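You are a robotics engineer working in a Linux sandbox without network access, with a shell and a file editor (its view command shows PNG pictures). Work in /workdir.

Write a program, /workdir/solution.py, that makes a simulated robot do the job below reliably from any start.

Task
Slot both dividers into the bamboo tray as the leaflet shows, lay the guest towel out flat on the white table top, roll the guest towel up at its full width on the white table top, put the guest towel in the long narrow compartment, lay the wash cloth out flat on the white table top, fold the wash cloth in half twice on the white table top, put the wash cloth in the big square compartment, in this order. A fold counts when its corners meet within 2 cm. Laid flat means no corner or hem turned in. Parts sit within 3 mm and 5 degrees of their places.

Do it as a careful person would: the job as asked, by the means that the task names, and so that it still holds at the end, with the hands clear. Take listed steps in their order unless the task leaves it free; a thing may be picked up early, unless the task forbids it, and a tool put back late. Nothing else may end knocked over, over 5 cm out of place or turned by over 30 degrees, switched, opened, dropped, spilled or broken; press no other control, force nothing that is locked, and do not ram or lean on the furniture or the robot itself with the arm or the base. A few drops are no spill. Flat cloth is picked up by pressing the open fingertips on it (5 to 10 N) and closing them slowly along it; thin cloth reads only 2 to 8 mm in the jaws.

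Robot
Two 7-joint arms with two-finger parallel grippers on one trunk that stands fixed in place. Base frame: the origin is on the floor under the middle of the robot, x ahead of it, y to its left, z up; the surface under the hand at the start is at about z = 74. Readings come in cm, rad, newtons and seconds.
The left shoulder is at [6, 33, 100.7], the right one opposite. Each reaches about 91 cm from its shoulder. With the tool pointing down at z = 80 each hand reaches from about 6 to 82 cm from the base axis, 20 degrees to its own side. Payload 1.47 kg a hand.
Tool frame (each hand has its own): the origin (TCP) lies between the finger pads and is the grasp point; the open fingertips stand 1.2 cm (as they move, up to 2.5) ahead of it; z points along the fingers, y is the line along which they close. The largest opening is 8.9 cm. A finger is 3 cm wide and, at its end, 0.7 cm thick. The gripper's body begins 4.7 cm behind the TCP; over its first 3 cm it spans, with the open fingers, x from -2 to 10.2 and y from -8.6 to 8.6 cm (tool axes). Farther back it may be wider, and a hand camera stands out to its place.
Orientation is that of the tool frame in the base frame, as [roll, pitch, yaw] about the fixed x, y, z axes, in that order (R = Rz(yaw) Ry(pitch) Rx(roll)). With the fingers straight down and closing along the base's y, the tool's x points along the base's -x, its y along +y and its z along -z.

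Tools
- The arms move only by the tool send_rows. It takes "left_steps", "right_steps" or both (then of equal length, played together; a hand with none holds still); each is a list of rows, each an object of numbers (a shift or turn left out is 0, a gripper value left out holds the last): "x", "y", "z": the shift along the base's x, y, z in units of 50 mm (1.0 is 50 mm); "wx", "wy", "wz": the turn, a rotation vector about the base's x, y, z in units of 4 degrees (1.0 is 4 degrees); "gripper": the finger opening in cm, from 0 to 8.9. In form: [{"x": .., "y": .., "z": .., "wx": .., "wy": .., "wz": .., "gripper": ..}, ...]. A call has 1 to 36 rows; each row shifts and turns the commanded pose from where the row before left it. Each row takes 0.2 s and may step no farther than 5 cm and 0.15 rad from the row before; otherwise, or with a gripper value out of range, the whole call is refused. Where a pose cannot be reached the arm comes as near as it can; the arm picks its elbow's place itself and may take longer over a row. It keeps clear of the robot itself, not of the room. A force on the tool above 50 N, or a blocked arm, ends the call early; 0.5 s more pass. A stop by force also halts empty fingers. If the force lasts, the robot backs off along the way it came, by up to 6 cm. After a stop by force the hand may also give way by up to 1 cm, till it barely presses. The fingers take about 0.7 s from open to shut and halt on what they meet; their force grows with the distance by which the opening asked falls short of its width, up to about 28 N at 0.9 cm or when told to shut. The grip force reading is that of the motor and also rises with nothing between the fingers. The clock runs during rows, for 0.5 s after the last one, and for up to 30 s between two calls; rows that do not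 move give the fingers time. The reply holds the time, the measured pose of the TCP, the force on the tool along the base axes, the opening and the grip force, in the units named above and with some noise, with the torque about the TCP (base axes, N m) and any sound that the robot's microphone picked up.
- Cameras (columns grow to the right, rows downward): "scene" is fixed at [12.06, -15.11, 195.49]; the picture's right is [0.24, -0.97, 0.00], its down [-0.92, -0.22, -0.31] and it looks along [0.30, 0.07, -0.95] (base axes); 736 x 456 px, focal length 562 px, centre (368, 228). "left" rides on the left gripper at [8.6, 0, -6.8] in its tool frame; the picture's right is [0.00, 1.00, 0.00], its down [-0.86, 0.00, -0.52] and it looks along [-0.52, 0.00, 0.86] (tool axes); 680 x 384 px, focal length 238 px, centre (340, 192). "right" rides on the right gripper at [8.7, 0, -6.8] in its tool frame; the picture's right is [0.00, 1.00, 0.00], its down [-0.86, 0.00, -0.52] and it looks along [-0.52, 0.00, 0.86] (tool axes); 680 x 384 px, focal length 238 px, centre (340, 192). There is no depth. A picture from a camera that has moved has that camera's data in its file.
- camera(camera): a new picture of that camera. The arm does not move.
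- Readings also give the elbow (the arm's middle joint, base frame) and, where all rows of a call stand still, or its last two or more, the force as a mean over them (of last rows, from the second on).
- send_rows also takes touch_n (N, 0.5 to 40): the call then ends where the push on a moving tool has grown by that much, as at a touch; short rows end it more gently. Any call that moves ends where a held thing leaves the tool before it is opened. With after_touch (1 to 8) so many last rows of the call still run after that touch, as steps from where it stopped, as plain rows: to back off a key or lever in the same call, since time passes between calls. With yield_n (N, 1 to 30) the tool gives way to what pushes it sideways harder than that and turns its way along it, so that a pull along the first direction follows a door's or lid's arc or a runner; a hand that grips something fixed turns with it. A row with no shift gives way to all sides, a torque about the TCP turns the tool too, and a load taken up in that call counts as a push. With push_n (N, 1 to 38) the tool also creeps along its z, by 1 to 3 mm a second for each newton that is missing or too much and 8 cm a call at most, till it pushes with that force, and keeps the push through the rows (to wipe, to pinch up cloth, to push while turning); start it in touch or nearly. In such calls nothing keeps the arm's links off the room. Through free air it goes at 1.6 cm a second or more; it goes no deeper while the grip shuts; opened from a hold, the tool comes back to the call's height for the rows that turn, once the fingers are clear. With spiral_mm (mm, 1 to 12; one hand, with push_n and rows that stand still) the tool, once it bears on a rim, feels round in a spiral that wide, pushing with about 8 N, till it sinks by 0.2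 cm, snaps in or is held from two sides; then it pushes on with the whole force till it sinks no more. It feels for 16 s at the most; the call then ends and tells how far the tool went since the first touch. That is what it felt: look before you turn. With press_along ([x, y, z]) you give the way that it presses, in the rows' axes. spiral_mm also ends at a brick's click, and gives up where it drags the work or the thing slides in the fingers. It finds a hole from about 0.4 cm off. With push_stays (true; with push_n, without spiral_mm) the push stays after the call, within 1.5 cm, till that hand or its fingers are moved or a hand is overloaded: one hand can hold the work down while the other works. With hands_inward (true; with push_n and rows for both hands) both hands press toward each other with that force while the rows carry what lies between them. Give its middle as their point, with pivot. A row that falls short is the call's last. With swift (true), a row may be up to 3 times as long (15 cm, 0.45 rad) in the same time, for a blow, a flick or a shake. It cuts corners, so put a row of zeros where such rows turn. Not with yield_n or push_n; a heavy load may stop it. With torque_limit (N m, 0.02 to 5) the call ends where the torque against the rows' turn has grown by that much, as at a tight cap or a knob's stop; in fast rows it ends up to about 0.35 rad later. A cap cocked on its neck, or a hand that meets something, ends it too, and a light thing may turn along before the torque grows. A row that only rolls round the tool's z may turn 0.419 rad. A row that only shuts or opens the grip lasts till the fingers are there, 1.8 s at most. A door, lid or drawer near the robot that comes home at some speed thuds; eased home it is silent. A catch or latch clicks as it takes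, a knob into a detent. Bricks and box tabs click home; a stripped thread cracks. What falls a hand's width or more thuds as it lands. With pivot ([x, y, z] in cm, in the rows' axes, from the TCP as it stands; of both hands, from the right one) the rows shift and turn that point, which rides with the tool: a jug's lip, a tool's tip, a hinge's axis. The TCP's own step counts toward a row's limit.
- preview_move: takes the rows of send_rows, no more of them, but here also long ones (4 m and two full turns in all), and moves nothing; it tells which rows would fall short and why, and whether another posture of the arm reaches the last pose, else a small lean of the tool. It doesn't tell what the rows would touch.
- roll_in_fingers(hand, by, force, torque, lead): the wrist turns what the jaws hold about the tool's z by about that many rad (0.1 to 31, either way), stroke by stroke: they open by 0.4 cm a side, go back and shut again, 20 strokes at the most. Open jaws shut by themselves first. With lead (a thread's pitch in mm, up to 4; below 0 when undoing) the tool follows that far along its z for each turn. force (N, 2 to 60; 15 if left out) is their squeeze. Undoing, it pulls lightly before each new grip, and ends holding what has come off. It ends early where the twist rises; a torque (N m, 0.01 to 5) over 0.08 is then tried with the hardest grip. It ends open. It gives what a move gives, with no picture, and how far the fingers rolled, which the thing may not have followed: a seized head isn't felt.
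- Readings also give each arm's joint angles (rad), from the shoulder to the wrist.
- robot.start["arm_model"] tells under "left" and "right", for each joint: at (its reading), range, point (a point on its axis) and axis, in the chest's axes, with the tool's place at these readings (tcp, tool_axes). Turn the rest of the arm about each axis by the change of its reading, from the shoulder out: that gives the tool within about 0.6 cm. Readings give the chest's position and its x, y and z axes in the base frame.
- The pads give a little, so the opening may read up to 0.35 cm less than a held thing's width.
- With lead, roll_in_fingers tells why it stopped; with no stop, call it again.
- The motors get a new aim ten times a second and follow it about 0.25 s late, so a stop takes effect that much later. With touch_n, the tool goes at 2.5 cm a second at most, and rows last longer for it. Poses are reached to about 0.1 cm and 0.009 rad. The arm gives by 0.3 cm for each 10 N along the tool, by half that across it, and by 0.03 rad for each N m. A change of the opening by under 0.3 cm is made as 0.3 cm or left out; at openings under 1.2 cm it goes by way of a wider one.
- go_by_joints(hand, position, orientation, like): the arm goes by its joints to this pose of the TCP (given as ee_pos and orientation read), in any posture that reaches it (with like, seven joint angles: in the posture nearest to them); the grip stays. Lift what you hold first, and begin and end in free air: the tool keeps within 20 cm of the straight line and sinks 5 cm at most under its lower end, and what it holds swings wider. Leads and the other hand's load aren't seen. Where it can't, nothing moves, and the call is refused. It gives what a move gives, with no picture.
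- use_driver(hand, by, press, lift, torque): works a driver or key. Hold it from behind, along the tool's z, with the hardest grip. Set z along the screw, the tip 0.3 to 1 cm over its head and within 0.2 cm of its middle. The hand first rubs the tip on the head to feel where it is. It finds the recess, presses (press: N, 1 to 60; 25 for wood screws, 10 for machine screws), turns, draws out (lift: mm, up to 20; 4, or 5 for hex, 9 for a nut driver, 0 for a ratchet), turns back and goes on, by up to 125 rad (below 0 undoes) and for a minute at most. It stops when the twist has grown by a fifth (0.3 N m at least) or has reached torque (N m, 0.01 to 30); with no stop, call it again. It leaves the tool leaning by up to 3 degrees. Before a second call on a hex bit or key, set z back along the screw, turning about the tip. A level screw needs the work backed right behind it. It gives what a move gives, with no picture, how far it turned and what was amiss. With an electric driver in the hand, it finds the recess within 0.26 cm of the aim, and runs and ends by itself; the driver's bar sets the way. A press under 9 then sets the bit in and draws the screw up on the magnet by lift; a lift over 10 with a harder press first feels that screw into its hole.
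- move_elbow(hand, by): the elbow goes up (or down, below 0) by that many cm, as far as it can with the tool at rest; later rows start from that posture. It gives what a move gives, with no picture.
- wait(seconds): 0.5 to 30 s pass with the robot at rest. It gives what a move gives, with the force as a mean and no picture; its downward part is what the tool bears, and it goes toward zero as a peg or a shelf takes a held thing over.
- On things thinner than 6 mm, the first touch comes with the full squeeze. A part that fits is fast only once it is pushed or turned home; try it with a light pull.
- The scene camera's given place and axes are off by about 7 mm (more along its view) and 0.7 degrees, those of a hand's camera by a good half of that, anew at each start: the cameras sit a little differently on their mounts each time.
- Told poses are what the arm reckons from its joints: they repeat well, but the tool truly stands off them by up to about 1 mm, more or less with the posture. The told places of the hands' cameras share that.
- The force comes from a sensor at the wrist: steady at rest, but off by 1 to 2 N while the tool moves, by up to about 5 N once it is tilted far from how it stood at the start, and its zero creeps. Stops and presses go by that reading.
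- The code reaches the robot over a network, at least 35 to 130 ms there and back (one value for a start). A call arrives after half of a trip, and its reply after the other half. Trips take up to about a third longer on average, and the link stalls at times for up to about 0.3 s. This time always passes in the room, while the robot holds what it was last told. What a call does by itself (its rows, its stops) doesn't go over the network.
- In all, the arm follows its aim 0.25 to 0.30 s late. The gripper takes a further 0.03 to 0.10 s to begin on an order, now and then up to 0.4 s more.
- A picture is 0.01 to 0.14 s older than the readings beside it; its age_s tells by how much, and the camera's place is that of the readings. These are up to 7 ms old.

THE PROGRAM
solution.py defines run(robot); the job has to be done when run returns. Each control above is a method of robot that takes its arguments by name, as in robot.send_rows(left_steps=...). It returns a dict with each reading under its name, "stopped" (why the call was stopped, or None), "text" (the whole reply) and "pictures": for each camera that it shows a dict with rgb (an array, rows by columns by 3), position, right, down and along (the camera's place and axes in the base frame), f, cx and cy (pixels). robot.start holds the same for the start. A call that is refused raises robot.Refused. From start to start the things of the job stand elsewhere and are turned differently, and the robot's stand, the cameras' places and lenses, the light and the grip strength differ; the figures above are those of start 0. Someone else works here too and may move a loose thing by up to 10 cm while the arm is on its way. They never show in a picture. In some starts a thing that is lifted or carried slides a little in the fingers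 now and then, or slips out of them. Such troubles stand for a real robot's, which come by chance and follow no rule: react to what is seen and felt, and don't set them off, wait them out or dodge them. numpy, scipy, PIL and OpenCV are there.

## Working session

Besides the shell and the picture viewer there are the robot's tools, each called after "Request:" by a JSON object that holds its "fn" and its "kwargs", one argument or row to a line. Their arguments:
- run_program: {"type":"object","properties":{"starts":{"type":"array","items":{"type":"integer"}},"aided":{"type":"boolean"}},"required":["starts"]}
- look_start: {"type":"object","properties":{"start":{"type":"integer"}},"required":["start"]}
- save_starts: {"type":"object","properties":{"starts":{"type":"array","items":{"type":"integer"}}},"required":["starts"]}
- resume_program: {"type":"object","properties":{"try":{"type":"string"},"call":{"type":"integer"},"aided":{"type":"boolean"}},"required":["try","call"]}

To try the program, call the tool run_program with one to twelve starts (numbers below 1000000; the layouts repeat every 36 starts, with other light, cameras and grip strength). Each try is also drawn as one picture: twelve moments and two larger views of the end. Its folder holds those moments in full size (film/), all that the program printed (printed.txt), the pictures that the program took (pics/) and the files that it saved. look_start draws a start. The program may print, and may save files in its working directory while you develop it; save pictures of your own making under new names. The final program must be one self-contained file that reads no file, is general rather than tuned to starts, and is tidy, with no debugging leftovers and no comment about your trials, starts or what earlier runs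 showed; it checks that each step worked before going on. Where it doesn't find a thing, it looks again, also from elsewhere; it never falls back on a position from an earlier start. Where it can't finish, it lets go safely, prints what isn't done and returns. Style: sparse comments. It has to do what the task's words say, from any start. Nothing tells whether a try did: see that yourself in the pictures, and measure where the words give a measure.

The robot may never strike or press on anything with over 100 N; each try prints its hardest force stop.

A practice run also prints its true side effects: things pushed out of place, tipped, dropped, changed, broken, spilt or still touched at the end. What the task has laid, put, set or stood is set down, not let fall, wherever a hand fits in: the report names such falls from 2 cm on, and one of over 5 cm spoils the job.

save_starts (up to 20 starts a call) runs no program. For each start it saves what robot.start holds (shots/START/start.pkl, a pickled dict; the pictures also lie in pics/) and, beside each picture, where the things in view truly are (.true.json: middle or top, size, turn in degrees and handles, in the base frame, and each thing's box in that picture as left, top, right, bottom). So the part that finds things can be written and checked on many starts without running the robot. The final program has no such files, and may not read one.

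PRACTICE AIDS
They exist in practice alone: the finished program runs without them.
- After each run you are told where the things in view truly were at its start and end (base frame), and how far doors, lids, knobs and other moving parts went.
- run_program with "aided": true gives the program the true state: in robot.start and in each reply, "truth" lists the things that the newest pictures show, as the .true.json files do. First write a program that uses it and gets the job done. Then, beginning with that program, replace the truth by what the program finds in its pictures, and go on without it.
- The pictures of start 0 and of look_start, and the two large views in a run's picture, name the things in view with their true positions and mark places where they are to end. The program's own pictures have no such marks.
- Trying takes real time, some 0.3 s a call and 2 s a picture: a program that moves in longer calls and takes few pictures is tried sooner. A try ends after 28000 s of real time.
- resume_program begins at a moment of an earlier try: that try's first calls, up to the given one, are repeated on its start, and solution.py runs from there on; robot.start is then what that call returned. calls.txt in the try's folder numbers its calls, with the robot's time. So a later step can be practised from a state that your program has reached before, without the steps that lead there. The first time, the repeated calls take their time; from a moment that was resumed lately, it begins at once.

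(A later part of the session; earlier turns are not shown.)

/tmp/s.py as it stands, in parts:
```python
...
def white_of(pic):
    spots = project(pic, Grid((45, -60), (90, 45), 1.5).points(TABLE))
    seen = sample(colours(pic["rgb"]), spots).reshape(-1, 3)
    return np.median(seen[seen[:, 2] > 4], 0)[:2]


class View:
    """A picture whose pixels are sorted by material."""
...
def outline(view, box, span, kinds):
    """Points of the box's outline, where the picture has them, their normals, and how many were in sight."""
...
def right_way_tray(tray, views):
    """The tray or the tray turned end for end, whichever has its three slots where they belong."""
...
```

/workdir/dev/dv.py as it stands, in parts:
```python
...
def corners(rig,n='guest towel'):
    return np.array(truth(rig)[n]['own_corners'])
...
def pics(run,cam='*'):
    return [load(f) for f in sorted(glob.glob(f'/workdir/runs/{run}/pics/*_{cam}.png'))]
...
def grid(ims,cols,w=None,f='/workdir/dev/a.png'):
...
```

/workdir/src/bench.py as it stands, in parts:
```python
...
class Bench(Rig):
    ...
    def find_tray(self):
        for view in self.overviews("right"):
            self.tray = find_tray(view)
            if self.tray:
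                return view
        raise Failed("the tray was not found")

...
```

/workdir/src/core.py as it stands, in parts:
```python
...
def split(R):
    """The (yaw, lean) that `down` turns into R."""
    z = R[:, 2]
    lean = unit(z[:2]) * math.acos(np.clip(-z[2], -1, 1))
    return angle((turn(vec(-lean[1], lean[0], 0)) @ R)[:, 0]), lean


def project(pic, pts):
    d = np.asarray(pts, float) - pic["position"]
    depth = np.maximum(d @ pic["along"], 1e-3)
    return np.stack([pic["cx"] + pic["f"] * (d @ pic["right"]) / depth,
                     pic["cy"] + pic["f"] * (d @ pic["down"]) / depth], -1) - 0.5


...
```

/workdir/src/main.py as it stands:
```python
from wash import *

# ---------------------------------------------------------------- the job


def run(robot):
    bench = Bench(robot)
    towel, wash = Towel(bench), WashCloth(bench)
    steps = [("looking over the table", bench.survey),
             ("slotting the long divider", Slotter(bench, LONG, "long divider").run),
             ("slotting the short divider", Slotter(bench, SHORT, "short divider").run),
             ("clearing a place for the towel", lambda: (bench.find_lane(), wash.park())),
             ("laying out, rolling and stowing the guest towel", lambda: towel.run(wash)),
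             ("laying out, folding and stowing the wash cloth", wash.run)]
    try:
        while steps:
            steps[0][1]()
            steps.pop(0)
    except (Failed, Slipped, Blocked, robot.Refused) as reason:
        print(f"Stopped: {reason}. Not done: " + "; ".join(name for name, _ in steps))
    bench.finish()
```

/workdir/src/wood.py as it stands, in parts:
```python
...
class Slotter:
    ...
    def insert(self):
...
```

```bash
cd /workdir; cat src/towel.py src/wash.py; cat dev/drv_full.py dev/hooks.py dev/clothlog.py
```

```text
from cloth import *

# ---------------------------------------------------------------- the guest towel

NOSE = 43.0  # the x at which the roll is kept while it grows
SPREAD = {"left": 8.0, "right": -8.0}
ABREAST = {h: (0, t) for h, t in SPREAD.items()}
NARROW = vec(-10.05, 0, 0), vec(9.5, 33.0)


class Towel(Cloth):
    def __init__(self, bench):
        super().__init__(bench, GREEN, vec(27.6, 39.6), "guest towel")

    def turn_hem(self, shape):
        """The first turn: the near hem over onto the towel."""
        track = shape.track(AHEAD)
        self.pinch_along(track, {h: (shape.ends(track, t)[0] + 1.0, t) for h, t in SPREAD.items()})
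        s = min(track.s_at(max(self.b.near + 2.5, NOSE - 6)), 0)
        end = (s + 10.3, 1.7, -0.6)
        self.stroke(track, ABREAST, [(1, 0.8, 0, 0), (s + 1, 0.8, 0, 0)], 10)
        self.stroke(track, ABREAST, [(s + 3.1, 2.5, 0, 0), (s + 5.8, 3.6, -0.3, 0), (s + 8.5, 3.2, -0.6, 0), (*end, 0)], 8)
        self.let_go(track, ABREAST, *end, 1.5)
        self.place = track.point(s + 22)

    def flip(self, track, noses, thick, opening, radius):
        """Half a turn more: take the roll's near side and bring it over to the far side."""
        lean = 0.44
        spots = {h: (noses[h], t) for h, t in SPREAD.items()}
        self.yaws = self.outward(track, spots)

        def jaws(s, z, gap, grip):
            return s + gap / 2 * math.cos(lean), z + gap / 2 * math.sin(lean), lean, grip

        self.b.travel({h: self.reaching(h, at(track.point(*spot), TABLE + 9), self.yaws[h], track.u * 0.2, opening)
                       for h, spot in spots.items()}, 88)
        stations = [jaws(s, z, opening, opening) for s, z in ((-1.5, 5), (-1, 0.4), (-0.1, 0.4))]
        for grip in np.linspace(opening, 0, 9)[1:]:
            gap = max(grip, thick)
            stations.append(jaws((opening - gap) * 0.3 - 0.1, max(0.4, 0.1 + 0.8 * thick - gap * math.sin(lean)), gap, grip))
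        self.stroke(track, spots, stations + stations[-1:] * 2, 15)
        self.check_hold(*HANDS)
        nose = np.mean(list(noses.values()))
        pivot = min(track.s_at(NOSE - 1.3), nose + 3)
        end = (pivot + radius + 0.5, 1.3 + 0.4 * thick, -0.6)
        self.stroke(track, ABREAST, [(0.7 * nose + 0.3 * pivot - 0.9, 0.6 + 0.7 * radius, 0.17, 0), (pivot, 0.8 + radius, -0.26, 0),
                                     (pivot + 0.7 * radius, 1 + 0.7 * radius, -0.5, 0), (*end, 0)], 8)
        self.let_go(track, ABREAST, *end, thick + 0.6)
        self.place = track.point(pivot + track.length / 2 - 3)

    def wrap_tail(self, track, noses, hems):
        """Bring the last of the towel up and over the roll."""
        self.pinch_along(track, {h: (hems[h] - 1.0, t) for h, t in SPREAD.items()})
        nose, hem, r = np.mean(list(noses.values())), np.mean(list(hems.values())), 2.4
        shift = max(track.s_at(NOSE + 4) - nose, 0)
        far, near = nose + 3.2, nose + 2.1
        free = hem - 2.2 - far
        stations = [(hem - 1 + shift, 0.8, 0, 0)]
        for a in np.linspace(0.35, 3 * math.pi / 2, 14):
            centre, left = (far, free - r * a) if a <= math.pi else (near, free - r * a - (far - near))
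            if left < 0:
                break
            s, z = vec(centre + shift, r) + heading(a - math.pi / 2) * r + heading(a) * left
            stations.append((s, max(z + 0.6 * (a > 2), 2.0), 0.5 * min(a / math.pi, 1) ** 2, 0))
        self.stroke(track, ABREAST, stations, 9)
        self.let_go(track, ABREAST, *stations[-1][:3], 1.8)
        self.place = track.point(nose + shift + 3)

    def shape_up(self, shape):
        """Roll it up. Returns its outline, or None if it has gone wrong."""
        self.turn_hem(shape)
        turns = 0
        for _ in range(14):
            shape = self.look()
            track = shape.track(AHEAD)
            raised = Shape.of(self.view, self.kind, TABLE + min(0.95 + 0.5 * turns, 2.3))
            if (abs(track.breadth - self.size[0] - 0.7) > 2.2 or track.length > 35.5 or abs(track.u[1]) > 0.4
                    or shape.area < 0.78 * track.length * track.breadth):
                return None
            if track.length < 9.3:
                return raised if turns > 2 else None
            noses = {h: raised.ends(track, t)[0] for h, t in SPREAD.items()}
            try:
                if turns == 0:
                    self.flip(track, noses, 0.8, 4.0, 4.8)
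                elif 12.5 < track.length < 17.5:
                    self.wrap_tail(track, noses, {h: shape.ends(track, t)[1] for h, t in SPREAD.items()})
                else:
                    self.flip(track, noses, min(0.8 + 0.16 * turns, 1.45), 3.2, 3.8)
                turns += 1
            except Slipped:
                self.release(HANDS, 3)
        return None

    def stow(self, shape):
        b, track = self.b, shape.track(AHEAD)
        middle = track.point(track.length / 2)
        yaw = b.yaw("right", middle, angle(track.v), math.pi)

        def around(z, grip):
            return self.reaching("right", at(middle, TABLE + z), yaw, grip=grip, way=track.v)

        def over(z):
            goal = b.tray.point(NARROW[0])
            return pose(at(goal, z), b.yaw("right", goal, b.tray.yaw + math.pi / 2, math.pi), grip=2.8)

        b.travel({"right": around(7, OPEN)}, 90)
        if b.move({"right": around(0.5, OPEN)}, touch_n=5):
            raise Blocked("the roll is not where it was seen")
        b.go({"right": [around(0.4, grip) for grip in (7.5, 6, 4.5, 2.8, 2.8)]}, 10)
        b.go({"right": b.within_reach("right", moved(b.pose("right"), dz=18))}, 10)
        self.over_tray(lambda: over(95))
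        b.go({"right": [over(95), over(FLOOR + 10)]}, 10)
        b.move({"right": over(FLOOR + 3.0)}, touch_n=6)
        P = b.pose("right")
        b.go({"right": [moved(P, grip=4.5), moved(P, grip=6), moved(P, grip=6), moved(P, dz=10, grip=6)]}, 8)
        extent = self.in_tray(*NARROW, 3.0)
        return extent is not None and extent[1] > 24
from towel import *

# ---------------------------------------------------------------- the wash cloth

SQUARE = vec(5.05, -6.5, 0), vec(19.5, 20.0)


class WashCloth(Cloth):
    def __init__(self, bench):
        super().__init__(bench, YELLOW, vec(27.6, 27.6), "wash cloth")

    def scoop(self, shape, track, sides, bite, tilt):
        """One finger holds the cloth `bite` from its edge while the other sweeps the edge up against it."""
        grip = bite + 1.5
        spots = {h: (shape.ends(track, t)[0] + bite - grip / 2, t) for h, t in sides.items()}
        self.pinch_along(track, spots, grip, grip / 2, tilt)
        return np.mean([s for s, _ in spots.values()]) + grip / 2

    def fold(self, shape, track, sides, layers):
        """Carry the edge at the track's start over to the opposite edge."""
        bite, z = 3.5, 1.0 + 0.5 * layers
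        begin = self.scoop(shape, track, sides, bite, 0.06 + 0.04 * layers)
        spots = {h: (shape.ends(track, t)[1] - bite + 0.1 + 0.4 * layers, t) for h, t in sides.items()}
        way = np.mean([s for s, _ in spots.values()]) - begin
        arc = [(way * (f - 1), height, -lean, 0) for f, height, lean in
               ((0.04, 2.5, 0), (0.2, 6, 0.06), (0.45, 8.5, 0.24), (0.7, 7.5, 0.48), (0.9, 4.5, 0.6), (1, z, 0.6))]
        for stations in (arc[:1], arc[1:3], arc[3:]):
            self.stroke(track, spots, stations, 8)
            self.check_hold(*sides)
        self.let_go(track, spots, 0, z, -0.6, z)
        self.place = track.point(0.75 * track.length)

    def folded(self, about, length, breadth, height):
        """Its outline, if no layer stands out so far that the corners would not meet."""
        self.look()
        shape = Shape.of(self.view, self.kind, TABLE + height)
        track = shape.track(about)
        if abs(track.length - length) < 1.0 and abs(track.breadth - breadth) < 1.2 and max(shape.gaps(track)) < 1.8:
            return shape
        return None

    def shape_up(self, shape):
        """Fold it twice. Returns its outline, or None if it has gone wrong."""
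        self.fold(shape, shape.track(-AHEAD), {"left": -10.5, "right": 10.5}, 1)
        shape = self.folded(AHEAD, 13.7, 27.6, 0.7)
        if shape:
            self.fold(shape, shape.track(-LEFTWARD), {"left": -1.5}, 2)
            shape = self.folded(LEFTWARD, 14.0, 13.9, 1.3)
        return shape

    def stow(self, shape):
        """Take it by its loose edges, and let the fold touch down first and trail."""
        b, track, side = self.b, shape.track(LEFTWARD), 2.0

        def over(s, z, grip=0.0):
            u = heading(angle(track.u) + wrap(b.tray.yaw - angle(track.u), math.pi / 2))
            tip = at(Track(b.tray.point(SQUARE[0])[:2], u).point(s, side), FLOOR + z)
            return self.reaching("right", tip, self.yaws["right"] + wrap(angle(u) - angle(track.u)), grip=grip, way=perp(u))

        b.rest("left")
        s = self.scoop(shape, track, {"right": side}, 4.5, 0.2)
        self.stroke(track, {"right": (s, side)}, [(0, 3, 0, 0), (4, 9, 0, 0), (4, 18, 0, 0)], 8)
        self.check_hold("right")
        self.over_tray(lambda: over(8, 18))
        b.go({"right": [over(8, 18), over(8, 13), over(6, 10.5), over(1, 6.5), over(-2, 3.5), over(-3.5, 1.6)]}, 8)
        b.go({"right": [over(-3.5, 1.6, 2.5), over(-3.5, 1.6, 2.5), over(-4, 4, 3.5), over(-4, 9, 3.5)]}, 6)
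        extent = self.in_tray(*SQUARE, 2.0)
        return extent is not None and np.abs(extent - 14).max() < 1.8
import sys; sys.path[:0]=['/workdir/dev']
from clothlog import *
import main
for n in ('locate','pick_standing','pick_lying','slot','seated','drag','run'): trace(Slotter,n)
for n in ('survey','finish'): trace(Bench,n)
def run(robot):
    main.run(robot); log('END')
import sys; sys.path[:0]=['/workdir/src','/workdir/dev']
import numpy as np, math, pickle, time, functools, traceback
import core
from core import *
np.set_printoptions(precision=2,suppress=True,linewidth=200)
LOG=open('log.txt','a',buffering=1)
RIG=[None]
def log(*a):
    t=RIG[0].now.get('t',0) if RIG[0] else 0
    print(f'[{CALLS[0]} {t:.0f}s]',*a,file=LOG)
CALLS=[0]
def truth(rig=None): return {t['name']:t for t in (rig or RIG[0]).now.get('truth',[])}
_take=Rig.take
def take(self,r):
    RIG[0]=self; CALLS[0]+=1
    r=_take(self,r)
    for k in r:
        if 'sound' in k or 'heard' in k: log('SOUND',k,r[k])
    return r
Rig.take=take
_send=Rig.send
def send(self,rows,**o):
    try: r=_send(self,rows,**o)
    except Slipped as e: log('SLIPPED',str(e)[:50],*[(self.pose(h)[:3],self.width(h)) for h in rows]); raise
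    if r and not ("touch_n" in o and "as much as was asked" in r): log("STOP",o,r[:110],*[(self.pose(h)[:3],self.force(h)) for h in rows])
    return r
Rig.send=send
def fmt(v):
    if hasattr(v,'yaw') and hasattr(v,'size'): return f'Box({v.p},{math.degrees(v.yaw):.1f})'
    if isinstance(v,(float,np.floating)): return f'{v:.2f}'
    if isinstance(v,(tuple,list)): return '('+', '.join(fmt(x) for x in v[:8])+')'
    s=str(v); return type(v).__name__ if ' object at ' in s or len(s)>150 else s
def trace(owner,name,after=None):
    f=getattr(owner,name)
    @functools.wraps(f)
    def g(*a,**k):
        r=f(*a,**k); log(name,'->',fmt(r),after(*a,**k) if after else ''); return r
    setattr(owner,name,g)
def resume(robot):
    if 'arm_model' not in robot.start or 'left_ee_pos' not in robot.start:
        s=robot.wait(seconds=0.5); s['arm_model']=pickle.load(open('/workdir/shots/0/start.pkl','rb'))['arm_model']; robot.start=s
from hooks import *
from wash import *
import cloth, os
from PIL import Image
START=int(os.getcwd().split('start')[-1]) if 'start' in os.getcwd() else 0
def T(c): return truth().get(c.name)
N=[0]
def label(c,xy):
    t=c.true
    if not t: return '?'
    d=[norm(vec(*k[:2])-xy) for k in t['own_corners']]; i=int(np.argmin(d))
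    return f'{i}@{d[i]:.1f}' if d[i]<4 else '-'
def draw(c,shape,extra=None):
    m=shape.middle; g=Grid(m-27,m+27,0.18)
    im=sample(c.view.pic['rgb'],project(c.view.pic,g.points(LYING))); im=np.clip(im*(200/np.percentile(im,85)),0,255).astype(np.uint8)[::-1,::-1].copy()
    def uv(p): q=g.cell(p[:2]); return (int(im.shape[1]-q[0]),int(im.shape[0]-q[1]))
    for k in shape.corners: cv2.circle(im,uv(k.xy),int(2+5*k.quality),(0,0,255),1)
    if c.true:
        for i,k in enumerate(c.true['own_corners']): cv2.putText(im,str(i),uv(vec(*k)),0,.5,(255,0,0),1); cv2.circle(im,uv(vec(*k)),2,(255,0,0),-1)
    for h,p in (extra or {}).items(): cv2.line(im,uv(p.xy-p.across*3),uv(p.xy+p.across*3),(255,0,255) if h=='left' else (0,255,255),2)
    cv2.putText(im,f'{N[0]} c{c.at_call} a{shape.area/c.size[0]/c.size[1]:.2f} o{c.true and c.true.get("lies_open")}',(3,14),0,.5,(0,0,0),2)
    Image.fromarray(im).save(f'v{N[0]:02d}{c.name[0]}.png')
_look=Cloth.look
def look(c,*a,**k):
    s=_look(c,*a,**k); c.true=T(c); c.shape=s; N[0]+=1; c.at_call=CALLS[0]; draw(c,s)
    pickle.dump(dict(pic=c.view.pic,true=c.true,white=c.b.white,kind=c.kind,front=c.b.front,lane=c.b.lane,mount=c.b.mount,near=c.b.near,left=c.b.left,tray=c.b.tray),open(f'v{N[0]:02d}.pkl','wb'))
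    t=s.track(AHEAD)
    log('look',N[0],c.name[0],f'a{s.area/c.size.prod():.2f}',c.true and c.true.get('lies_open'),f'o{t.origin.round(1)} {math.degrees(angle(t.u)):.0f}d {t.length:.1f}x{t.breadth:.1f} gap{max(s.gaps(t)):.1f}',c.true and c.true.get('top_z')); return s
Cloth.look=look
_pinch=Cloth.pinch
def pinch(c,p,y,*a,**k):
    draw(c,c.shape,p); r=_pinch(c,p,y,*a,**k); log('pinch',[(label(c,p[h].corner.xy) if p[h].corner else h[0],c.b.width(h),round(norm(c.b.pose(h)[4:6]),2)) for h in p]); return r
Cloth.pinch=pinch
W=lambda c,*a:(fmt(a),[c.b.width(h) for h in HANDS])
trace(Cloth,'pull_taut',W); trace(Cloth,'lay',W); trace(Bench,'find_lane',lambda b:fmt((b.near,b.left,b.front,b.lane)))
_holding=Cloth.holding
def holding(c,*h): r=_holding(c,*h); c.widths=[c.b.width(k) for k in h]; return r
Cloth.holding=holding
M=[0]
def profile(c,track,tag='',s=3.0):
    """side view of the roll's left end"""
    b=c.b; end=track.point(s,track.breadth/2); yaw=angle(track.v)
    b.rest('right')
    b.travel({'left':pose(at(end+track.v*5,85),yaw,-track.v*.3)},92); b.go({'left':pose(at(end+track.v*4.7,80.5),yaw,-track.v*.45)})
    pic=b.picture('left'); M[0]+=1; k=16
    S,Z=np.meshgrid(np.arange(-9,15,1/k),np.arange(82,73,-1/k)); P=np.dstack([end[0]+S*track.u[0],end[1]+S*track.u[1],Z])
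    im=sample(pic['rgb'],project(pic,P)); im=np.clip(im*(215/np.percentile(im,90)),0,255).astype(np.uint8)
    for x in range(0,24): cv2.line(im,(x*k,9*k-(10 if x%5==1 else 4)),(x*k,9*k),(255,0,0),1)
    cv2.putText(im,f'{M[0]} {tag}',(5,16),0,.5,(0,0,255),2); Image.fromarray(im).save(f'p{M[0]:02d}.png')
    b.go({'left':pose(at(end+track.v*5,88),yaw,-track.v*.3)})
def prepared(robot,lane=None):
    resume(robot); b=Bench(robot); RIG[0]=b
    from dv import truth0
    t=truth0(START); tb=t['white table top']['top']; b.near,b.left=tb[0]-35.2,tb[1]+70.3
    b.tray=Box.standing(TRAY,t['bamboo tray']['centre'],math.radians(t['bamboo tray']['yaw']))
    for h in HANDS:
        if b.now[h+'_grasp_force']>8: b.grip[h]=0.0
    if lane is not None: b.front,b.lane=max(b.near+3.5,37),lane
    return b
def calibrated(b,run):
    import glob
    for f in sorted(glob.glob(f'/workdir/runs/{run}/v*.pkl')):
        d=pickle.load(open(f,'rb'))
        if np.abs(d['pic']['right']-pickle.load(open(f,'rb'))['pic']['right']).max()==0 and 'mount' in d: b.mount,b.white,b.front,b.lane,b.near,b.left,b.tray=d['mount'],d['white'],d['front'],d['lane'],d['near'],d['left'],d['tray']; return

def meet(c):
    if not T(c): return log("corners unseen")
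    k=np.array(T(c)['own_corners']); d=[round(norm((k[i]-k[j])[:2]),1) for i in range(4) for j in range(i)]
    log('corners',k.tolist(),sorted(d),T(c)['top_z'])
def snap(b,hand='right'):
    M[0]+=1; Image.fromarray(b.picture(hand)['rgb']).save(f'p{M[0]:02d}.png')
trace(WashCloth,'fold',lambda c,*a:c.widths)
CLOSE=[True]
def close(c,s):
    if not CLOSE[0]: return
    b=c.b; v=b.look_down('left',s.middle+vec(-4,0),26,0.0); M[0]+=1
    pickle.dump(dict(pic=v.pic,true=T(c),white=b.white['left']),open(f'c{M[0]:02d}.pkl','wb')); Image.fromarray(v.pic['rgb']).save(f'c{M[0]:02d}.png')
_fo=WashCloth.folded
def folded(c,about,l,bb,h):
    r=_fo(c,about,l,bb,h); s=Shape.of(c.view,c.kind,TABLE+h); t=s.track(about)
    log('folded',r is not None,f'{t.length:.1f}x{t.breadth:.1f} gap{max(s.gaps(t)):.1f}',[round(float(np.ptp(s.ends(t,k*t.breadth))),1) for k in (-.33,0,.33)]); c.true and meet(c); close(c,s); return r
WashCloth.folded=folded
_in=Cloth.in_tray
def in_tray(c,*a):
    r=_in(c,*a); log('in_tray',c.name,r,T(c) and T(c)['top_z']); Image.fromarray(c.view.pic['rgb']).save(f't{CALLS[0]:03d}.png'); pickle.dump(dict(pic=c.view.pic,true=T(c),white=c.b.white['right'],tray=c.b.tray),open(f't{CALLS[0]:03d}.pkl','wb'))
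    if c.kind==YELLOW and T(c): meet(c)
    return r
Cloth.in_tray=in_tray
for n in ('flatten','set_down','retrieve','park'): trace(Cloth,n)
for k in (Towel,WashCloth): trace(k,'stow'); trace(k,'shape_up')
trace(Towel,'wrap_tail',lambda c,*a:c.widths); trace(Towel,'flip',lambda c,*a:c.widths)
trace(Bench,'refind_tray')
_ch=Cloth.check_hold
def check_hold(c,*h):
    if not c.holding(*h): log('LOST',c.name,h,c.widths)
    _ch(c,*h)
Cloth.check_hold=check_hold
```

```bash
cd /workdir; cat dev/dv.py dev/drv_wood.py dev/x_fold.py dev/lg.sh dev/vs.py dev/rows.py dev/build.py; nproc; free -g; ls runs | tail -12
```

```text
import sys; sys.path.insert(0,'/workdir/src')
from core import *
import pickle, time
from PIL import Image
np.set_printoptions(precision=2,suppress=True,linewidth=160)
def truth(rig):
    return {t['name']:t for t in rig.now.get('truth',[])}
def ortho(pic,x0,x1,y0,y1,z=74.2,s=10):
    xs=x1-(np.arange(int((x1-x0)*s))+.5)/s; ys=y1-(np.arange(int((y1-y0)*s))+.5)/s
    P=np.stack([*np.meshgrid(xs,ys,indexing='ij'),np.full((len(xs),len(ys)),z)],-1)
    uv=project(pic,P).astype(np.float32)
    return cv2.remap(pic['rgb'],uv[...,0],uv[...,1],cv2.INTER_CUBIC)
_n=[0]
def snap(rig,cam,tag='',names=('guest towel','wash cloth'),quiet=False):
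    pic=rig.picture(cam); T=truth(rig)
    _n[0]+=1
    im=pic['rgb'].copy()
    for n in names:
        if n in T:
            for i,c in enumerate(T[n]['own_corners']):
                u=project(pic,vec(*c)); 
                if np.abs(u).max()<3000: cv2.circle(im,tuple(int(v) for v in u),2,(255,0,0),-1); cv2.putText(im,str(i),(int(u[0])+3,int(u[1])),0,.4,(255,0,0),1)
    cv2.putText(im,f'{_n[0]} {tag}',(5,20),0,.7,(0,0,255),2)
    Image.fromarray(im).save(f's{_n[0]:02d}.png')
    pickle.dump(dict(pic=pic,now={k:v for k,v in rig.now.items() if k!='pictures'},tag=tag,cam=cam),open(f's{_n[0]:02d}.pkl','wb'))
    if not quiet and names[0] in T: print(_n[0],tag,{k:v for k,v in T[names[0]].items() if k not in('name','corners')})
    return pic
def st(rig,h,tag=''):
    print(tag,h,rig.pose(h),'w',rig.width(h),'F',rig.force(h),'t',rig.now['t'],(rig.now['stopped'] or '')[:45])
def pinch(rig,h,xy,yaw,w=4.0,lean=(0,0),push=7,z0=81):
    P=pose(at(xy,z0),yaw,lean,w)
    rig.move({h:[moved(P,dz=6),P]}); 
    rig.move({h:moved(P,dz=-10)},touch_n=4); st(rig,h,'touch')
    rig.send({h:[dict(gripper=float(g)) for g in [w,w,*np.linspace(w,0,8),0,0]]},push_n=push); st(rig,h,'shut')
def corners(rig,n='guest towel'):
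    return np.array(truth(rig)[n]['own_corners'])
def sides(c): return np.round([norm(c[i]-c[(i+1)%4]) for i in range(4)],1)

_Rig=Rig
class Rig(_Rig):
    def __init__(self,robot):
        if 'arm_model' not in robot.start or 'left_ee_pos' not in robot.start:
            s=robot.wait(seconds=0.5); s['arm_model']=pickle.load(open('/workdir/shots/0/start.pkl','rb'))['arm_model']
            robot.start=s
        super().__init__(robot)
        for h in HANDS:
            if self.now[h+'_grasp_force']>8: self.grip[h]=0.0
def pin(rig,spec,w=6.0,push=7,z0=80,hi=8,n=6):
    # spec: hand -> (xy,yaw,lean)
    P={h:pose(at(s[0],z0),s[1],s[2],w) for h,s in spec.items()}
    rig.move({h:[moved(p,dz=hi),p] for h,p in P.items()})
    for h,p in P.items():
        rig.move({h:moved(p,dz=76.0-z0)},touch_n=3)
    rig.send({h:[dict(gripper=float(g)) for g in [w,*np.linspace(w,0,n),0]] for h in P},push_n=push)
    for h in P: st(rig,h,'shut')
def cyaw(rig,h,xy,d,away=None):
    b=rig.bearing(h,xy); ys=[b+wrap(angle(d)+s*math.pi/2-b) for s in (1,-1)]
    if away is not None: return min(ys,key=lambda y:heading(y)@unit(away-xy)+(abs(y-b)>2.6)*9)
    return min(ys,key=lambda y:abs(y-b))
def both(rig): return rig.pose('left'),rig.pose('right')
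def pairpose(mid,a,half,z,ya,yb,lean=(0,0),g=0):
    n=heading(a)
    return pose(at(mid+half*n,z),ya,lean,g),pose(at(mid-half*n,z),yb,lean,g)
def carry(rig,mid,a,half,z,ya,yb,lean=(0,0),speed=18,n=6,z1=None):
    L,R=both(rig); m0=(L[:2]+R[:2])/2; a0=angle(L[:2]-R[:2]); h0=norm(L[:2]-R[:2])/2
    ls,rs=[],[]
    for t in np.linspace(0,1,n+1)[1:]:
        l,r=pairpose(m0+(mid-m0)*t,a0+wrap(a-a0)*t,h0+(half-h0)*t,L[2]+(z-L[2])*min(1,t*1.5),L[3]+(ya-L[3])*t,R[3]+(yb-R[3])*t)
        l[4:6]=L[4:6]+(vec(*lean)-L[4:6])*t; r[4:6]=R[4:6]+(vec(*lean)-R[4:6])*t
        ls.append(l); rs.append(r)
    rig.move({'left':ls,'right':rs},speed=speed)
def stretch(rig,upto=52):
    L,R=both(rig); n=unit(L[:3]-R[:3]); d=(upto-norm(L[:3]-R[:3]))/2
    rig.move({'left':moved(L,*(n*d)),'right':moved(R,*(-n*d))},speed=5,touch_n=3)
    L,R=both(rig); print('stretch',norm(L[:3]-R[:3]),rig.force('left'),rig.force('right'),rig.width('left'),rig.width('right'),rig.now['t'])
    return norm(L[:3]-R[:3])
def release(rig,w=5,up=8):
    L,R=both(rig)
    rig.move({h:[moved(P,grip=w/2),moved(P,grip=w),moved(P,grip=w),moved(P,dz=up,grip=w)] for h,P in zip(HANDS,(L,R))})
_send=_Rig.send
def _s(self,rows,**o):
    r=_send(self,rows,**o)
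    if r and not ('touch_n' in o and 'as much as was asked' in r): print('STOP',self.now['t'],r[:230])
    return r
Rig.send=_s
D=math.radians
def two(rig,pts,ys=(30,14),speed=10,**o):
    # pts: (tip x, tip z, lean deg (fingers toward +x), grip); the point is the fingertip centre
    out={h:[] for h in HANDS}
    for x,z,l,g in pts:
        ext=tipext(g)
        for h,y,yaw in zip(HANDS,ys,(90,-90)):
            out[h].append(pose((x-ext*math.sin(D(l)),y,z+ext*math.cos(D(l))),D(yaw),(D(l),0),g))
    return rig.move(out,speed=speed,**o)
def tipext(g): return float(np.interp(g,[0,2,3,4.5,6,7.5,8.9],[2.5,2.52,2.48,2.35,2.1,1.72,1.2]))
def side(rig,x,tag='',back=True):
    L=rig.pose('left')
    rig.move({'left':[moved(L,dz=5,grip=8.9),pose((x,47,86),D(90),(0,-.3))]})
    pic=snap(rig,'left',tag)
    im=np.array(Image.open(f's{_n[0]:02d}.png'))[::-1,::-1][134:384,140:540].copy(); cv2.putText(im,f'{_n[0]} {tag}',(5,20),0,.6,(0,0,255),2); Image.fromarray(im).save(f's{_n[0]:02d}.png')
    if back: rig.move({'left':[moved(L,dz=5)]})
def prof(rig,tag='',cam='left',yend=35.3,xr=(29,59),quiet=False):
    # rectified view on the vertical plane through the roll's end
    pic=rig.picture(cam); _n[0]+=1; s=24
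    xs=xr[0]+(np.arange(int((xr[1]-xr[0])*s))+.5)/s; zs=82-(np.arange(9*s)+.5)/s
    X,Z=np.meshgrid(xs,zs); uv=project(pic,np.stack([X,np.full_like(X,yend),Z],-1)).astype(np.float32)
    im=cv2.remap(pic['rgb'],uv[...,0],uv[...,1],cv2.INTER_CUBIC)
    im=(255*(im/255.)**0.75).astype(np.uint8)
    for x in range(int(xr[0])+1,int(xr[1])):
        u=int((x-xr[0])*s); cv2.line(im,(u,9*s-(12 if x%5==0 else 5)),(u,9*s),(255,0,0),1)
        if x%5==0: cv2.putText(im,str(x),(u+2,9*s-4),0,.45,(255,0,0),1)
    cv2.putText(im,f'{_n[0]} {tag}',(5,20),0,.6,(0,0,255),2); Image.fromarray(im).save(f's{_n[0]:02d}.png')
    pickle.dump(dict(pic=pic,now={k:v for k,v in rig.now.items() if k!='pictures'},tag=tag,cam=cam),open(f's{_n[0]:02d}.pkl','wb'))
    t=truth(rig).get('guest towel')
    if t and not quiet: print(_n[0],tag,t['top_z'],[(c[0],c[2]) for c in t['own_corners']],{k:v for k,v in t.items() if k not in('name','corners','centre','top_z','own_corners')},rig.width('left'))
def side(rig,x,tag='',**k):
    L=rig.pose('left')
    rig.move({'left':[moved(L,dz=3,grip=8.9),pose((x,38,84),D(90),(0,-.45)),pose((x,39,80.5),D(90),(0,-.45))]},speed=24)
    prof(rig,tag,**k)
    rig.move({'left':[pose((x,38,84),D(90),(0,-.45)),moved(L,dz=3)]},speed=24)
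def palm(rig,pts,ys=(29.5,14.5),g=4,speed=6,lean=0,**o):
    out={h:[pose((x-tip_reach(g)*math.sin(D(lean)),y,z+tip_reach(g)*math.cos(D(lean))+1.5*abs(math.sin(D(lean)))),0,(D(lean),0),g) for x,z in pts] for h,y in zip(HANDS,ys)}
    return rig.move(out,speed=speed,**o)
def green(rgb):
    f=cv2.GaussianBlur(rgb,(0,0),1).astype(float)+4
    return (np.log(f[...,1]/f[...,0])>0.06)
def side(rig,x,tag='',yend=35.3,**k):
    L=rig.pose('left')
    rig.move({'left':[moved(L,dz=3),pose((x,40,85),D(90),(0,-.3)),pose((x,40,80.5),D(90),(0,-.45))]},speed=24)
    pic=rig.picture('left') if 0 else None
    prof(rig,tag,yend=yend,xr=(round(x)-12,round(x)+12),**k)
    pic=rig.now['pictures']['left']; m=green(pic['rgb'])
    xs=np.arange(x-10,x+10,.05); nose=x+10
    for z in (74.5,74.9,75.3,75.7):
        uv=project(pic,np.stack([xs,0*xs+yend-.7,0*xs+z],-1)).round().astype(int)
        ok=(uv[:,0]>=0)&(uv[:,0]<680)&(uv[:,1]>=0)&(uv[:,1]<384); g=np.zeros(len(xs),bool); g[ok]=m[uv[ok,1],uv[ok,0]]
        if g.any(): nose=min(nose,xs[g.argmax()])
    rig.move({'left':[pose((x,40,85),D(90),(0,-.3)),moved(L,dz=3)]},speed=24)
    return nose
def jaw(xr,zr,l,g,real=None):
    # from the rear finger's inner tip edge to the middle between the tips
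    w=g if real is None else real
    return (xr+w/2*math.cos(D(l)),zr+w/2*math.sin(D(l)),l,g)
import json,glob,os
def load(f):
    j=json.load(open(f[:-4]+'.json')); p={k:(np.array(v) if isinstance(v,list) else v) for k,v in j.items()}
    p['rgb']=np.array(Image.open(f).convert('RGB')); p['file']=f; return p
def pics(run,cam='*'):
    return [load(f) for f in sorted(glob.glob(f'/workdir/runs/{run}/pics/*_{cam}.png'))]
def truth0(s):
    T={}
    for f in glob.glob(f'/workdir/shots/{s%36}/pics/*.true.json'):
        for t in json.load(open(f))['things']: T[t['name']]=t
    return T
def grid(ims,cols,w=None,f='/workdir/dev/a.png'):
    w=w or max(i.shape[1] for i in ims)
    ims=[cv2.resize(i,(w,int(i.shape[0]*w/i.shape[1])),interpolation=cv2.INTER_AREA if w<i.shape[1] else cv2.INTER_CUBIC) for i in ims]
    h=max(i.shape[0] for i in ims); out=[]
    for i in ims:
        o=np.zeros((h,w,3),np.uint8); o[:i.shape[0]]=i if i.ndim==3 else i[...,None]; out.append(o)
    while len(out)%cols: out.append(np.zeros((h,w,3),np.uint8))
    Image.fromarray(np.vstack([np.hstack(out[i:i+cols]) for i in range(0,len(out),cols)])).save(f)
import sys; sys.path[:0]=['/workdir/dev']
from hooks import *
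from wood import *
import wood,bench
def tr(n):
    t=truth().get(n); return (t['centre'],t['yaw'],t['tilt']) if t else None
def inhand(s,*a):
    b=s.in_hand(); return f"held {s.held.p} w {s.b.width('right')} est {fmt(b)} true {tr(s.name)}"
for n in ('locate',): trace(Slotter,n,lambda s:tr(s.name))
trace(Slotter,'take_hold',inhand); trace(Slotter,'aim',inhand); trace(Slotter,'square_up',lambda s:s.held.p); trace(Slotter,'slot',lambda s,i:i); trace(Slotter,'seated',lambda s:(tr(s.name),fmt(seat(s.b.tray,s.size))))
for n in ('pick_lying','turn_up','drag'): trace(Slotter,n,lambda s,*a:(tr(s.name),s.b.width('right')))
trace(Bench,'unwind',lambda b,h,P:np.round(b.now[h+'_joint angles'],1))
import os
START=int(os.getcwd().split('start')[-1]); _c=Slotter.carry; done=[]
def carry(s):
    k=(START//36)%4
    if k and not done and (s.size is LONG)==(k<3):
        done.append(1); b=s.b; P=b.pose('right'); Q=s.over_seat(89)
        t=(0,.55,1,.8)[k]; b.go({'right':[pose(vec(min(P[0],b.near+22),P[1],89),P[3],grip=0),pose(vec(min(P[0],b.near+22),P[1],89)*(1-t)+t*Q[:3],P[3]*(1-t)+t*Q[3],(.1,.1),0)]}); b.send({'right':[{'gripper':3.}]*3}); raise Slipped('test')
    _c(s)
Slotter.carry=carry
_m=Rig.move
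def mv(self,p,speed=22,**o):
    r=_m(self,p,speed,**o)
    if 0: log('step',self.pose('right')[:3],self.force('right'))
    return r
Rig.move=mv
trace(Bench,'calibrate',lambda b:(fmt(b.tray),tr('bamboo tray')))
def run(robot):
    b=Bench(robot)
    try:
        b.survey()
        for size,name in ((LONG,'long divider'),(SHORT,'short divider')): Slotter(b,size,name).run()
        print('OK')
    except Failed as e: print('FAILED',e); log('FAILED',e)
from clothlog import *
def side_view(c,xy,yaw,hand='left',tag=''):
    b=c.b; u=heading(yaw)
    b.travel({hand:pose(at(xy+u*5,85),yaw,-u*.3)},90); b.go({hand:pose(at(xy+u*4.7,81),yaw,-u*.45)}); snap(b,hand)
    b.go({hand:pose(at(xy+u*5,88),yaw,-u*.3)})
def fold(c,shape,track,sides,short=3.5,z=1.5,grip=5.0,inset=1.0,lean=.6,op=1.5,snaps=True):
    b=c.b
    ends={h:shape.ends(track,t) for h,t in sides.items()}
    c.pinch_along(track,{h:(ends[h][0]+inset,t) for h,t in sides.items()},grip,grip/2,.1)
    a=np.mean([e[0] for e in ends.values()])+inset+grip/2; e=np.mean([e[1] for e in ends.values()])-short
    spots={h:(0,t) for h,t in sides.items()}
    st=[(a+(e-a)*f,zz,-lean*l,0) for f,zz,l in ((0.04,2.5,0),(0.2,6,0.1),(.45,8.5,.4),(.7,7.5,.8),(.9,4.5,1),(1,z,1))]
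    c.stroke(track,spots,st[:3],8); log('mid',[b.width(h) for h in sides])
    if snaps: [snap(b,h) for h in sides]
    meet(c)
    c.stroke(track,spots,st[3:],8); log('end',[b.width(h) for h in sides],[c.tip(h) for h in sides])
    if snaps: [snap(b,h) for h in sides]
    meet(c)
    c.let_go(track,spots,e,z,-lean,op)
    c.place=track.point(track.length*.75)
def transfer(c,shape,about,t=0,grip=6.0,bite=4.5,tilt=.2,lean=0.0):
    b=c.b; tr=shape.track(about); tr=Track(tr.point(shape.ends(tr,t)[0]),tr.u)
    c.pinch_along(tr,{'right':(bite-grip/2,t)},grip,grip/2,tilt); snap(b); meet(c)
    yaw=c.yaws['right']
    for z in (3,9,18):
        b.go({"right": c.reaching("right", at(c.tip("right")[:2]+tr.u*(z==9)*4, TABLE + z), yaw)}, 8); snap(b); meet(c); log(b.width('right'))
    def way():
        u=heading(angle(tr.u)+wrap(b.tray.yaw-angle(tr.u),math.pi/2))
        return Track(b.tray.point(SQUARE[0])[:2],u)
    def over(s,z,l=0,g=0):
        return c.reaching('right',at(way().point(s,t),FLOOR+z),yaw+wrap(angle(way().u)-angle(tr.u)),way().u*l,g)
    c.over_tray(lambda: over(8,18))
    b.go({'right':[over(8,18),over(8,13),over(6,10.5)]},8); snap(b); meet(c)
    b.go({'right':[over(1,6.5,lean/2),over(-2,3.5,lean),over(-3.5,1.6,lean)]},7); snap(b); meet(c)
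    b.go({'right':[over(-3.5,1.6,lean,2.5),over(-3.5,1.6,lean,2.5),over(-4,4,lean,3.5),over(-4,9,0,3.5)]},6); snap(b); meet(c)
    c.in_tray(*SQUARE,1.3); snap(b)
#!/bin/bash
# lg.sh RUN pattern starts...
r=$1; p=$2; shift; shift
for s in "$@"; do echo "== $s"; egrep "$p" /workdir/runs/${r}_start$s/log.txt | sed 's/  */ /g; s/stopped in row//; s/the force on the tool changed by as much as was asked; the commanded pose now [a-z]*/TOUCH/; s/the commanded pose is now the measured one//; s/array//g; s/\[ /[/g; s/ \]/]/g; s/ -> None//' | cut -c1-${W:-200}; done
import sys,glob; sys.path.insert(0,'/workdir/dev')
from dv import *
# vs.py cols width pattern...
fs=[f for p in sys.argv[3:] for f in sorted(glob.glob('/workdir/runs/'+p))]
ims=[]
for f in fs:
    im=np.array(Image.open(f).convert('RGB')); cv2.putText(im,f.split('start')[-1].split('/')[0],(3,im.shape[0]-5),0,.7,(255,0,255),2); ims.append(im)
grid(ims,int(sys.argv[1]),int(sys.argv[2])); print(len(ims))
import sys,glob; sys.path.insert(0,'/workdir/dev')
from dv import *
# rows.py RUN pattern width maxcols [crop x0 x1]: one row per start
run,pat,w,mc=sys.argv[1],sys.argv[2],int(sys.argv[3]),int(sys.argv[4])
ims=[]
dirs=sorted(glob.glob(f'/workdir/runs/{run}_start*'),key=lambda d:int(d.split('start')[-1]))
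if len(sys.argv)>5: dirs=[d for d in dirs if d.split('start')[-1] in sys.argv[5:]]
for d in dirs:
    fs=sorted(glob.glob(d+'/'+pat))[-mc:]; row=[np.array(Image.open(f).convert('RGB')) for f in fs]
    if not row: continue
    cv2.putText(row[0],d.split('start')[-1],(3,row[0].shape[0]-12),0,.7,(255,0,255),2)
    ims+=row+[np.zeros_like(row[0])]*(mc-len(row))
grid(ims,mc,w)
import re,sys
out=[]
for n in ('core','sight','bench','wood','cloth','towel','wash','main'):
    s=open(f'/workdir/src/{n}.py').read()
    s=re.sub(r'^from \w+ import \*\n+','',s,flags=re.M)
    out.append(s.strip('\n'))
head='"""Slots the dividers into the bamboo tray, rolls the guest towel, folds the wash cloth and stows both."""\n'
open(sys.argv[1] if len(sys.argv)>1 else '/workdir/solution.py','w').write(head+'\n\n\n'.join(out)+'\n')
2
               total        used        free      shared  buff/cache   available
Mem:               3           0           3           0           0           3
Swap:              0           0           0
049_start0
050_start0
051_start0
052_start0
053_start1
053_start11
053_start15
053_start26
053_start28
053_start33
053_start5
053_start9
```

```bash
cd /workdir; W=230 dev/lg.sh 053 '.' 26 5 11 | head -120; ls runs/053_start26/pics | head -60 | tr '\n' ' '
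```

```text
== 26
[20 35s] survey 
[29 46s] locate -> Box([86. 0.81 76.45],-79.9) 
[39 61s] pick_standing -> True 
[64 95s] slot -> True 
[70 106s] seated -> True 
[70 106s] run 
[79 116s] locate -> Box([67.91 0.34 76.65],66.3) 
[89 132s] pick_standing -> True 
[96 144s] SOUND heard thud
[97 145s] SOUND heard thud, thud
[98 145s] refind_tray 
[103 154s] finish 
[119 177s] finish 
[119 177s] END
== 5
[20 35s] survey 
[29 45s] locate -> Box([61.2 -8.64 76.63],-98.4) 
[39 60s] pick_standing -> True 
[59 87s] slot -> True 
[65 98s] seated -> True 
[65 98s] run 
[76 112s] locate -> Box([56.4 -7.69 76.7],81.0) 
[86 128s] pick_standing -> True 
[109 157s] slot -> True 
[113 167s] STOP {} out of reach (([33.43, -37.59, 94.58]), ([-0.2, -0.3, 0.3]))
[114 168s] STOP {} out of reach (([33.43, -37.6 , 94.58]), ([0. , -0.5, 0.1]))
[116 169s] seated -> False 
[123 178s] STOP {} out of reach (([35.04, -36.81, 94.19]), ([0.3, -0.8, 0.5]))
[124 179s] STOP {} out of reach (([35.11, -36.88, 94.13]), ([0. , -1. , 0.3]))
[126 180s] locate -> Box([41.43 -36.74 75.21],87.0) 
[136 195s] pick_standing -> True 
[150 213s] slot -> False 
[165 231s] slot -> False 
[199 267s] slot -> False 
[242 309s] slot -> False 
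[278 346s] slot -> False 
[327 393s] slot -> False 
[331 404s] finish 
[331 404s] END
== 11
[20 35s] survey 
[29 45s] locate -> Box([70.26 -10.55 76.63],-78.5) 
[39 60s] pick_standing -> True 
[58 84s] slot -> False 
[80 108s] slot -> False 
[100 133s] slot -> False 
[129 162s] slot -> False 
[164 199s] slot -> True 
[170 211s] seated -> True 
[170 211s] run 
[179 223s] locate -> Box([65.2 -11.38 76.72],101.7) 
[189 238s] pick_standing -> True 
[215 273s] slot -> True 
[221 284s] seated -> True 
[221 284s] run 
[225 291s] find_lane (38.75, 65.00, 42.25, -1.10)
[232 298s] look 1 w a0.32 0.3 o[73.4 18.9] 14d 16.8x21.2 gap8.8 79.5
[235 306s] pinch [('l', 1.15, 0.18)]
[241 318s] look 2 w a0.32 0.31 o[71.2 44.2] 16d 21.4x16.1 gap6.2 79.7
[241 318s] park 
[248 325s] look 3 g a0.29 0.28 o[43.1 30.8] -25d 23.6x16.3 gap5.8 79.3
[252 340s] pinch [('-', 0.44, 0.01), ('2@0.6', 0.3, 0.3)]
[257 354s] set_down 
[261 359s] look 4 g a0.30 0.3 o[43. 30.3] -16d 23.7x18.1 gap6.2 79.1
[265 374s] pinch [('-', 0.48, 0.01), ('1@1.5', 1.07, 0.0)]
[268 385s] pull_taut -> 45.92 ('(50.27)', [0.37, 0.18])
[270 392s] lay ('(45.92, False)', [0.37, 0.18])
[277 404s] look 5 g a0.47 0.48 o[51.9 32.4] -30d 25.7x32.6 gap16.2 76.7
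[281 419s] pinch [('0@0.3', 0.78, 0.01), ('1@0.5', 0.48, 0.19)]
[286 433s] set_down 
[290 438s] look 6 g a0.52 0.51 o[51.7 31.4] -33d 26.7x32.7 gap16.6 76.8
[294 457s] pinch [('0@0.7', 0.7, 0.01), ('1@0.7', 0.41, 0.01)]
[299 472s] set_down 
[303 478s] look 7 g a0.50 0.51 o[50.6 30.9] -32d 26.2x31.5 gap16.1 76.9
[307 493s] pinch [('0@0.3', 0.7, 0.0), ('1@0.3', 0.67, 0.01)]
[312 507s] set_down 
[318 516s] look 8 g a0.52 0.52 o[49.6 29.6] -32d 26.2x31.9 gap15.8 76.9
[322 531s] pinch [('0@0.0', 0.67, 0.01), ('1@0.5', 0.63, 0.01)]
[327 545s] set_down 
[331 552s] look 9 g a0.52 0.53 o[48.7 28.] -32d 26.5x31.8 gap15.8 77.0
[335 567s] pinch [('0@0.2', 0.63, 0.01), ('1@0.3', 0.48, 0.01)]
[340 580s] set_down 
[346 592s] look 10 g a0.52 0.52 o[47.7 26.6] -31d 26.5x31.7 gap15.6 77.0
[350 606s] pinch [('-', 0.44, 0.01), ('0@0.2', 0.59, 0.01)]
[355 622s] set_down 
[359 629s] look 11 g a0.54 0.54 o[46. 27.4] -31d 26.4x32.0 gap14.4 77.0
[363 648s] pinch [('0@0.2', 0.41, 0.01), ('1@0.3', 0.7, 0.01)]
[368 664s] set_down 
[374 674s] look 12 g a0.56 0.56 o[45.5 26.5] -32d 26.7x32.0 gap14.7 77.1
[378 694s] pinch [('0@0.3', 0.41, 0.01), ('1@0.4', 0.7, 0.01)]
[381 700s] pull_taut -> 23.90 ('(50.27)', [0.3, 0.59])
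[383 710s] lay ('(23.90, True)', [0.33, 0.52])
[388 722s] look 13 g a0.99 0.99 o[42.4 12.7] -3d 39.2x27.8 gap0.7 75.0
[388 722s] flatten -> Shape 
[392 743s] pinch [('l', 0.52, 0.0), ('r', 0.67, 0.01)]
[400 760s] look 14 g a0.80 0.8 o[46.7 12.2] -4d 32.7x27.6 gap2.4 75.9
[405 782s] flip [0.59, 0.44]
[409 791s] look 15 g a0.65 0.65 o[43.6 12.2] -7d 26.0x28.1 gap1.3 77.1
[414 818s] flip [0.55, 0.85]
[418 826s] look 16 g a0.60 0.6 o[41.5 13.2] -15d 23.8x28.0 gap1.1 77.5
[423 849s] flip [0.81, 0.96]
[427 857s] look 17 g a0.51 0.52 o[43.1 12.] -12d 20.3x27.9 gap0.9 78.6
[432 878s] flip [1.26, 0.44]
[436 887s] look 18 g a0.45 0.45 o[43.1 11.9] -9d 17.3x28.6 gap1.1 77.6
[440 907s] pinch [('l', 0.44, 0.0), ('r', 0.59, 0.0)]
[443 917s] wrap_tail [0.44, 0.59]
[449 928s] look 19 g a0.28 0.28 o[41.9 12.] -8d 10.3x29.8 gap1.8 78.1
[451 955s] LOST guest towel ('left', 'right') [0.0, 0.0]
[452 958s] STOP {} out of reach (([40.9 , 20.3 , 82.47]), ([-0.5, -0.2, -0.3])) (([38.22, 4.49, 83.61]), ([-0.2, 0.8, -1.7]))
[458 970s] look 20 g a0.28 0.28 o[41.8 12.] -8d 10.5x29.8 gap1.7 78.1
[460 998s] LOST guest towel ('left', 'right') [0.0, 0.0]
[461 1000s] STOP {} out of reach (([41.02, 20.29, 81.93]), ([-0.7, -0.3, -0.1])) (([38.04, 4.41, 83.58]), ([0.1, 0.6, -2.1]))
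[467 1012s] look 21 g a0.29 0.28 o[41.6 12.] -7d 10.5x29.9 gap1.8 78.0
[469 1040s] LOST guest towel ('left', 'right') [0.0, 0.0]
[470 1042s] STOP {} out of reach (([40.88, 20.14, 81.83]), ([-0.5, -0.3, -0.4])) (([37.9 , 4.37, 83.49]), ([0.2, 0.4, -1.7]))
[476 1054s] look 22 g a0.29 0.28 o[41.6 12.] -7d 10.6x29.9 gap1.8 78.0
[478 1076s] LOST guest towel ('left', 'right') [0.0, 0.0]
[479 1078s] STOP {} out of reach (([40.85, 20.19, 81.41]), ([-0.6, -0.4, -0.4])) (([37.91, 4.37, 83.63]), ([0.8, 0.5, -1.6]))
[485 1092s] look 23 g a0.29 0.28 o[41.5 12.] -7d 10.6x29.9 gap1.8 78.0
000_left.json 000_left.png 000_right.json 000_right.png 000_scene.json 000_scene.png 005_left.json 005_left.png 008_right.json 008_right.png 014_right.json 014_right.png 017_right.json 017_right.png 021_right.json 021_right.png 025_right.json 025_right.png 028_right.json 028_right.png 032_right.json 032_right.png 035_right.json 035_right.png 039_right.json 039_right.png 052_right.json 052_right.png 085_right.json 085_right.png 088_right.json 088_right.png 092_right.json 092_right.png 095_right.json 095_right.png 099_right.json 099_right.png 112_right.json 112_right.png 118_right.json 118_right.png 121_right.json 121_right.png 127_right.json 127_right.png 130_right.json 130_right.png 134_right.json 134_right.png 137_right.json 137_right.png 140_right.json 140_right.png 
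```

```bash
cd /workdir; cat > dev/off.py <<'E'
import sys; sys.path[:0]=['/workdir/src','/workdir/dev']
import dv
from dv import load,pics,truth0,grid
from wash import *
from PIL import Image
np.set_printoptions(precision=2,suppress=True,linewidth=160)
class Off:
    def __init__(s,run):
        s.run=run; s.R={int(p['file'].split('/')[-1][:3]):p for p in pics(run,'right')}
        ks=[k for k in sorted(s.R) if k>0]
        s.white=white_of(s.R[ks[0]]); s.mount=np.zeros(6)
        tray=find_tray(s.view(ks[0])); views=[s.view(k) for k in ks[1:5]]
        tray,share,s.mount=fit(tray,views,WOOD,SLIDING,(16,8,4,2,2),np.zeros(6)); s.tray=right_way_tray(tray,views); s.ks=ks
    def view(s,k): return View(s.R[k],s.white,s.mount)
PAL=np.array([[255,255,255],[0,0,0],[230,180,90],[120,60,20],[0,200,0],[255,255,0]],np.uint8)
def show(view,boxes=(),kinds=None,span=5):
    a=view.pic['rgb'].copy(); b=PAL[view.kind].copy()
    for box in boxes:
        c=project(view.pic,box.corners())
        for i in range(8):
            for j in range(i):
                if bin(i^j).count('1')==1:
                    for im in (b,): cv2.line(im,tuple(np.clip(c[i],-9e3,9e3).astype(int).tolist()),tuple(np.clip(c[j],-9e3,9e3).astype(int).tolist()),(255,0,255),1)
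        if kinds:
            p,px,n,ins=outline(view,box,span,kinds)
            for q in px: cv2.circle(a,tuple(q.astype(int).tolist()),2,(0,0,255),-1)
    return a,b
E
cat > /tmp/t1.py <<'E'
import sys; sys.path.insert(0,'/workdir/dev')
from off import *
o=Off('053_start26'); print(o.tray.p,o.tray.yaw,o.ks)
ims=[]
for k in (52,85,112):
    v=o.view(k); t,share,_=fit(o.tray,[v],WOOD,SLIDING,(10,5,2)); print(k,share,t.p,t.yaw,[len(x) if hasattr(x,'__len__') else x for x in outline(v,t,2,WOOD)])
    ims+=show(v,[t],WOOD,2)
grid(ims,2)
E
python3 /tmp/t1.py
```

```text
[ 58.73 -41.67  76.25] -0.09643572265475077 [8, 14, 17, 21, 25, 28, 32, 35, 39, 52, 85, 88, 92, 95, 99, 112, 118, 121, 127, 130, 134, 137, 140]
52 0.9175257731958762 [ 58.9  -41.56  76.25] -0.09753169915147415 [94, 94, 94, np.int64(97)]
85 1.0 [ 58.81 -41.81  76.25] -0.09520069032568199 [170, 170, 170, np.int64(170)]
112 0.5563380281690141 [ 58.85 -41.79  76.25] -0.09433824455719975 [112, 112, 112, np.int64(142)]
```

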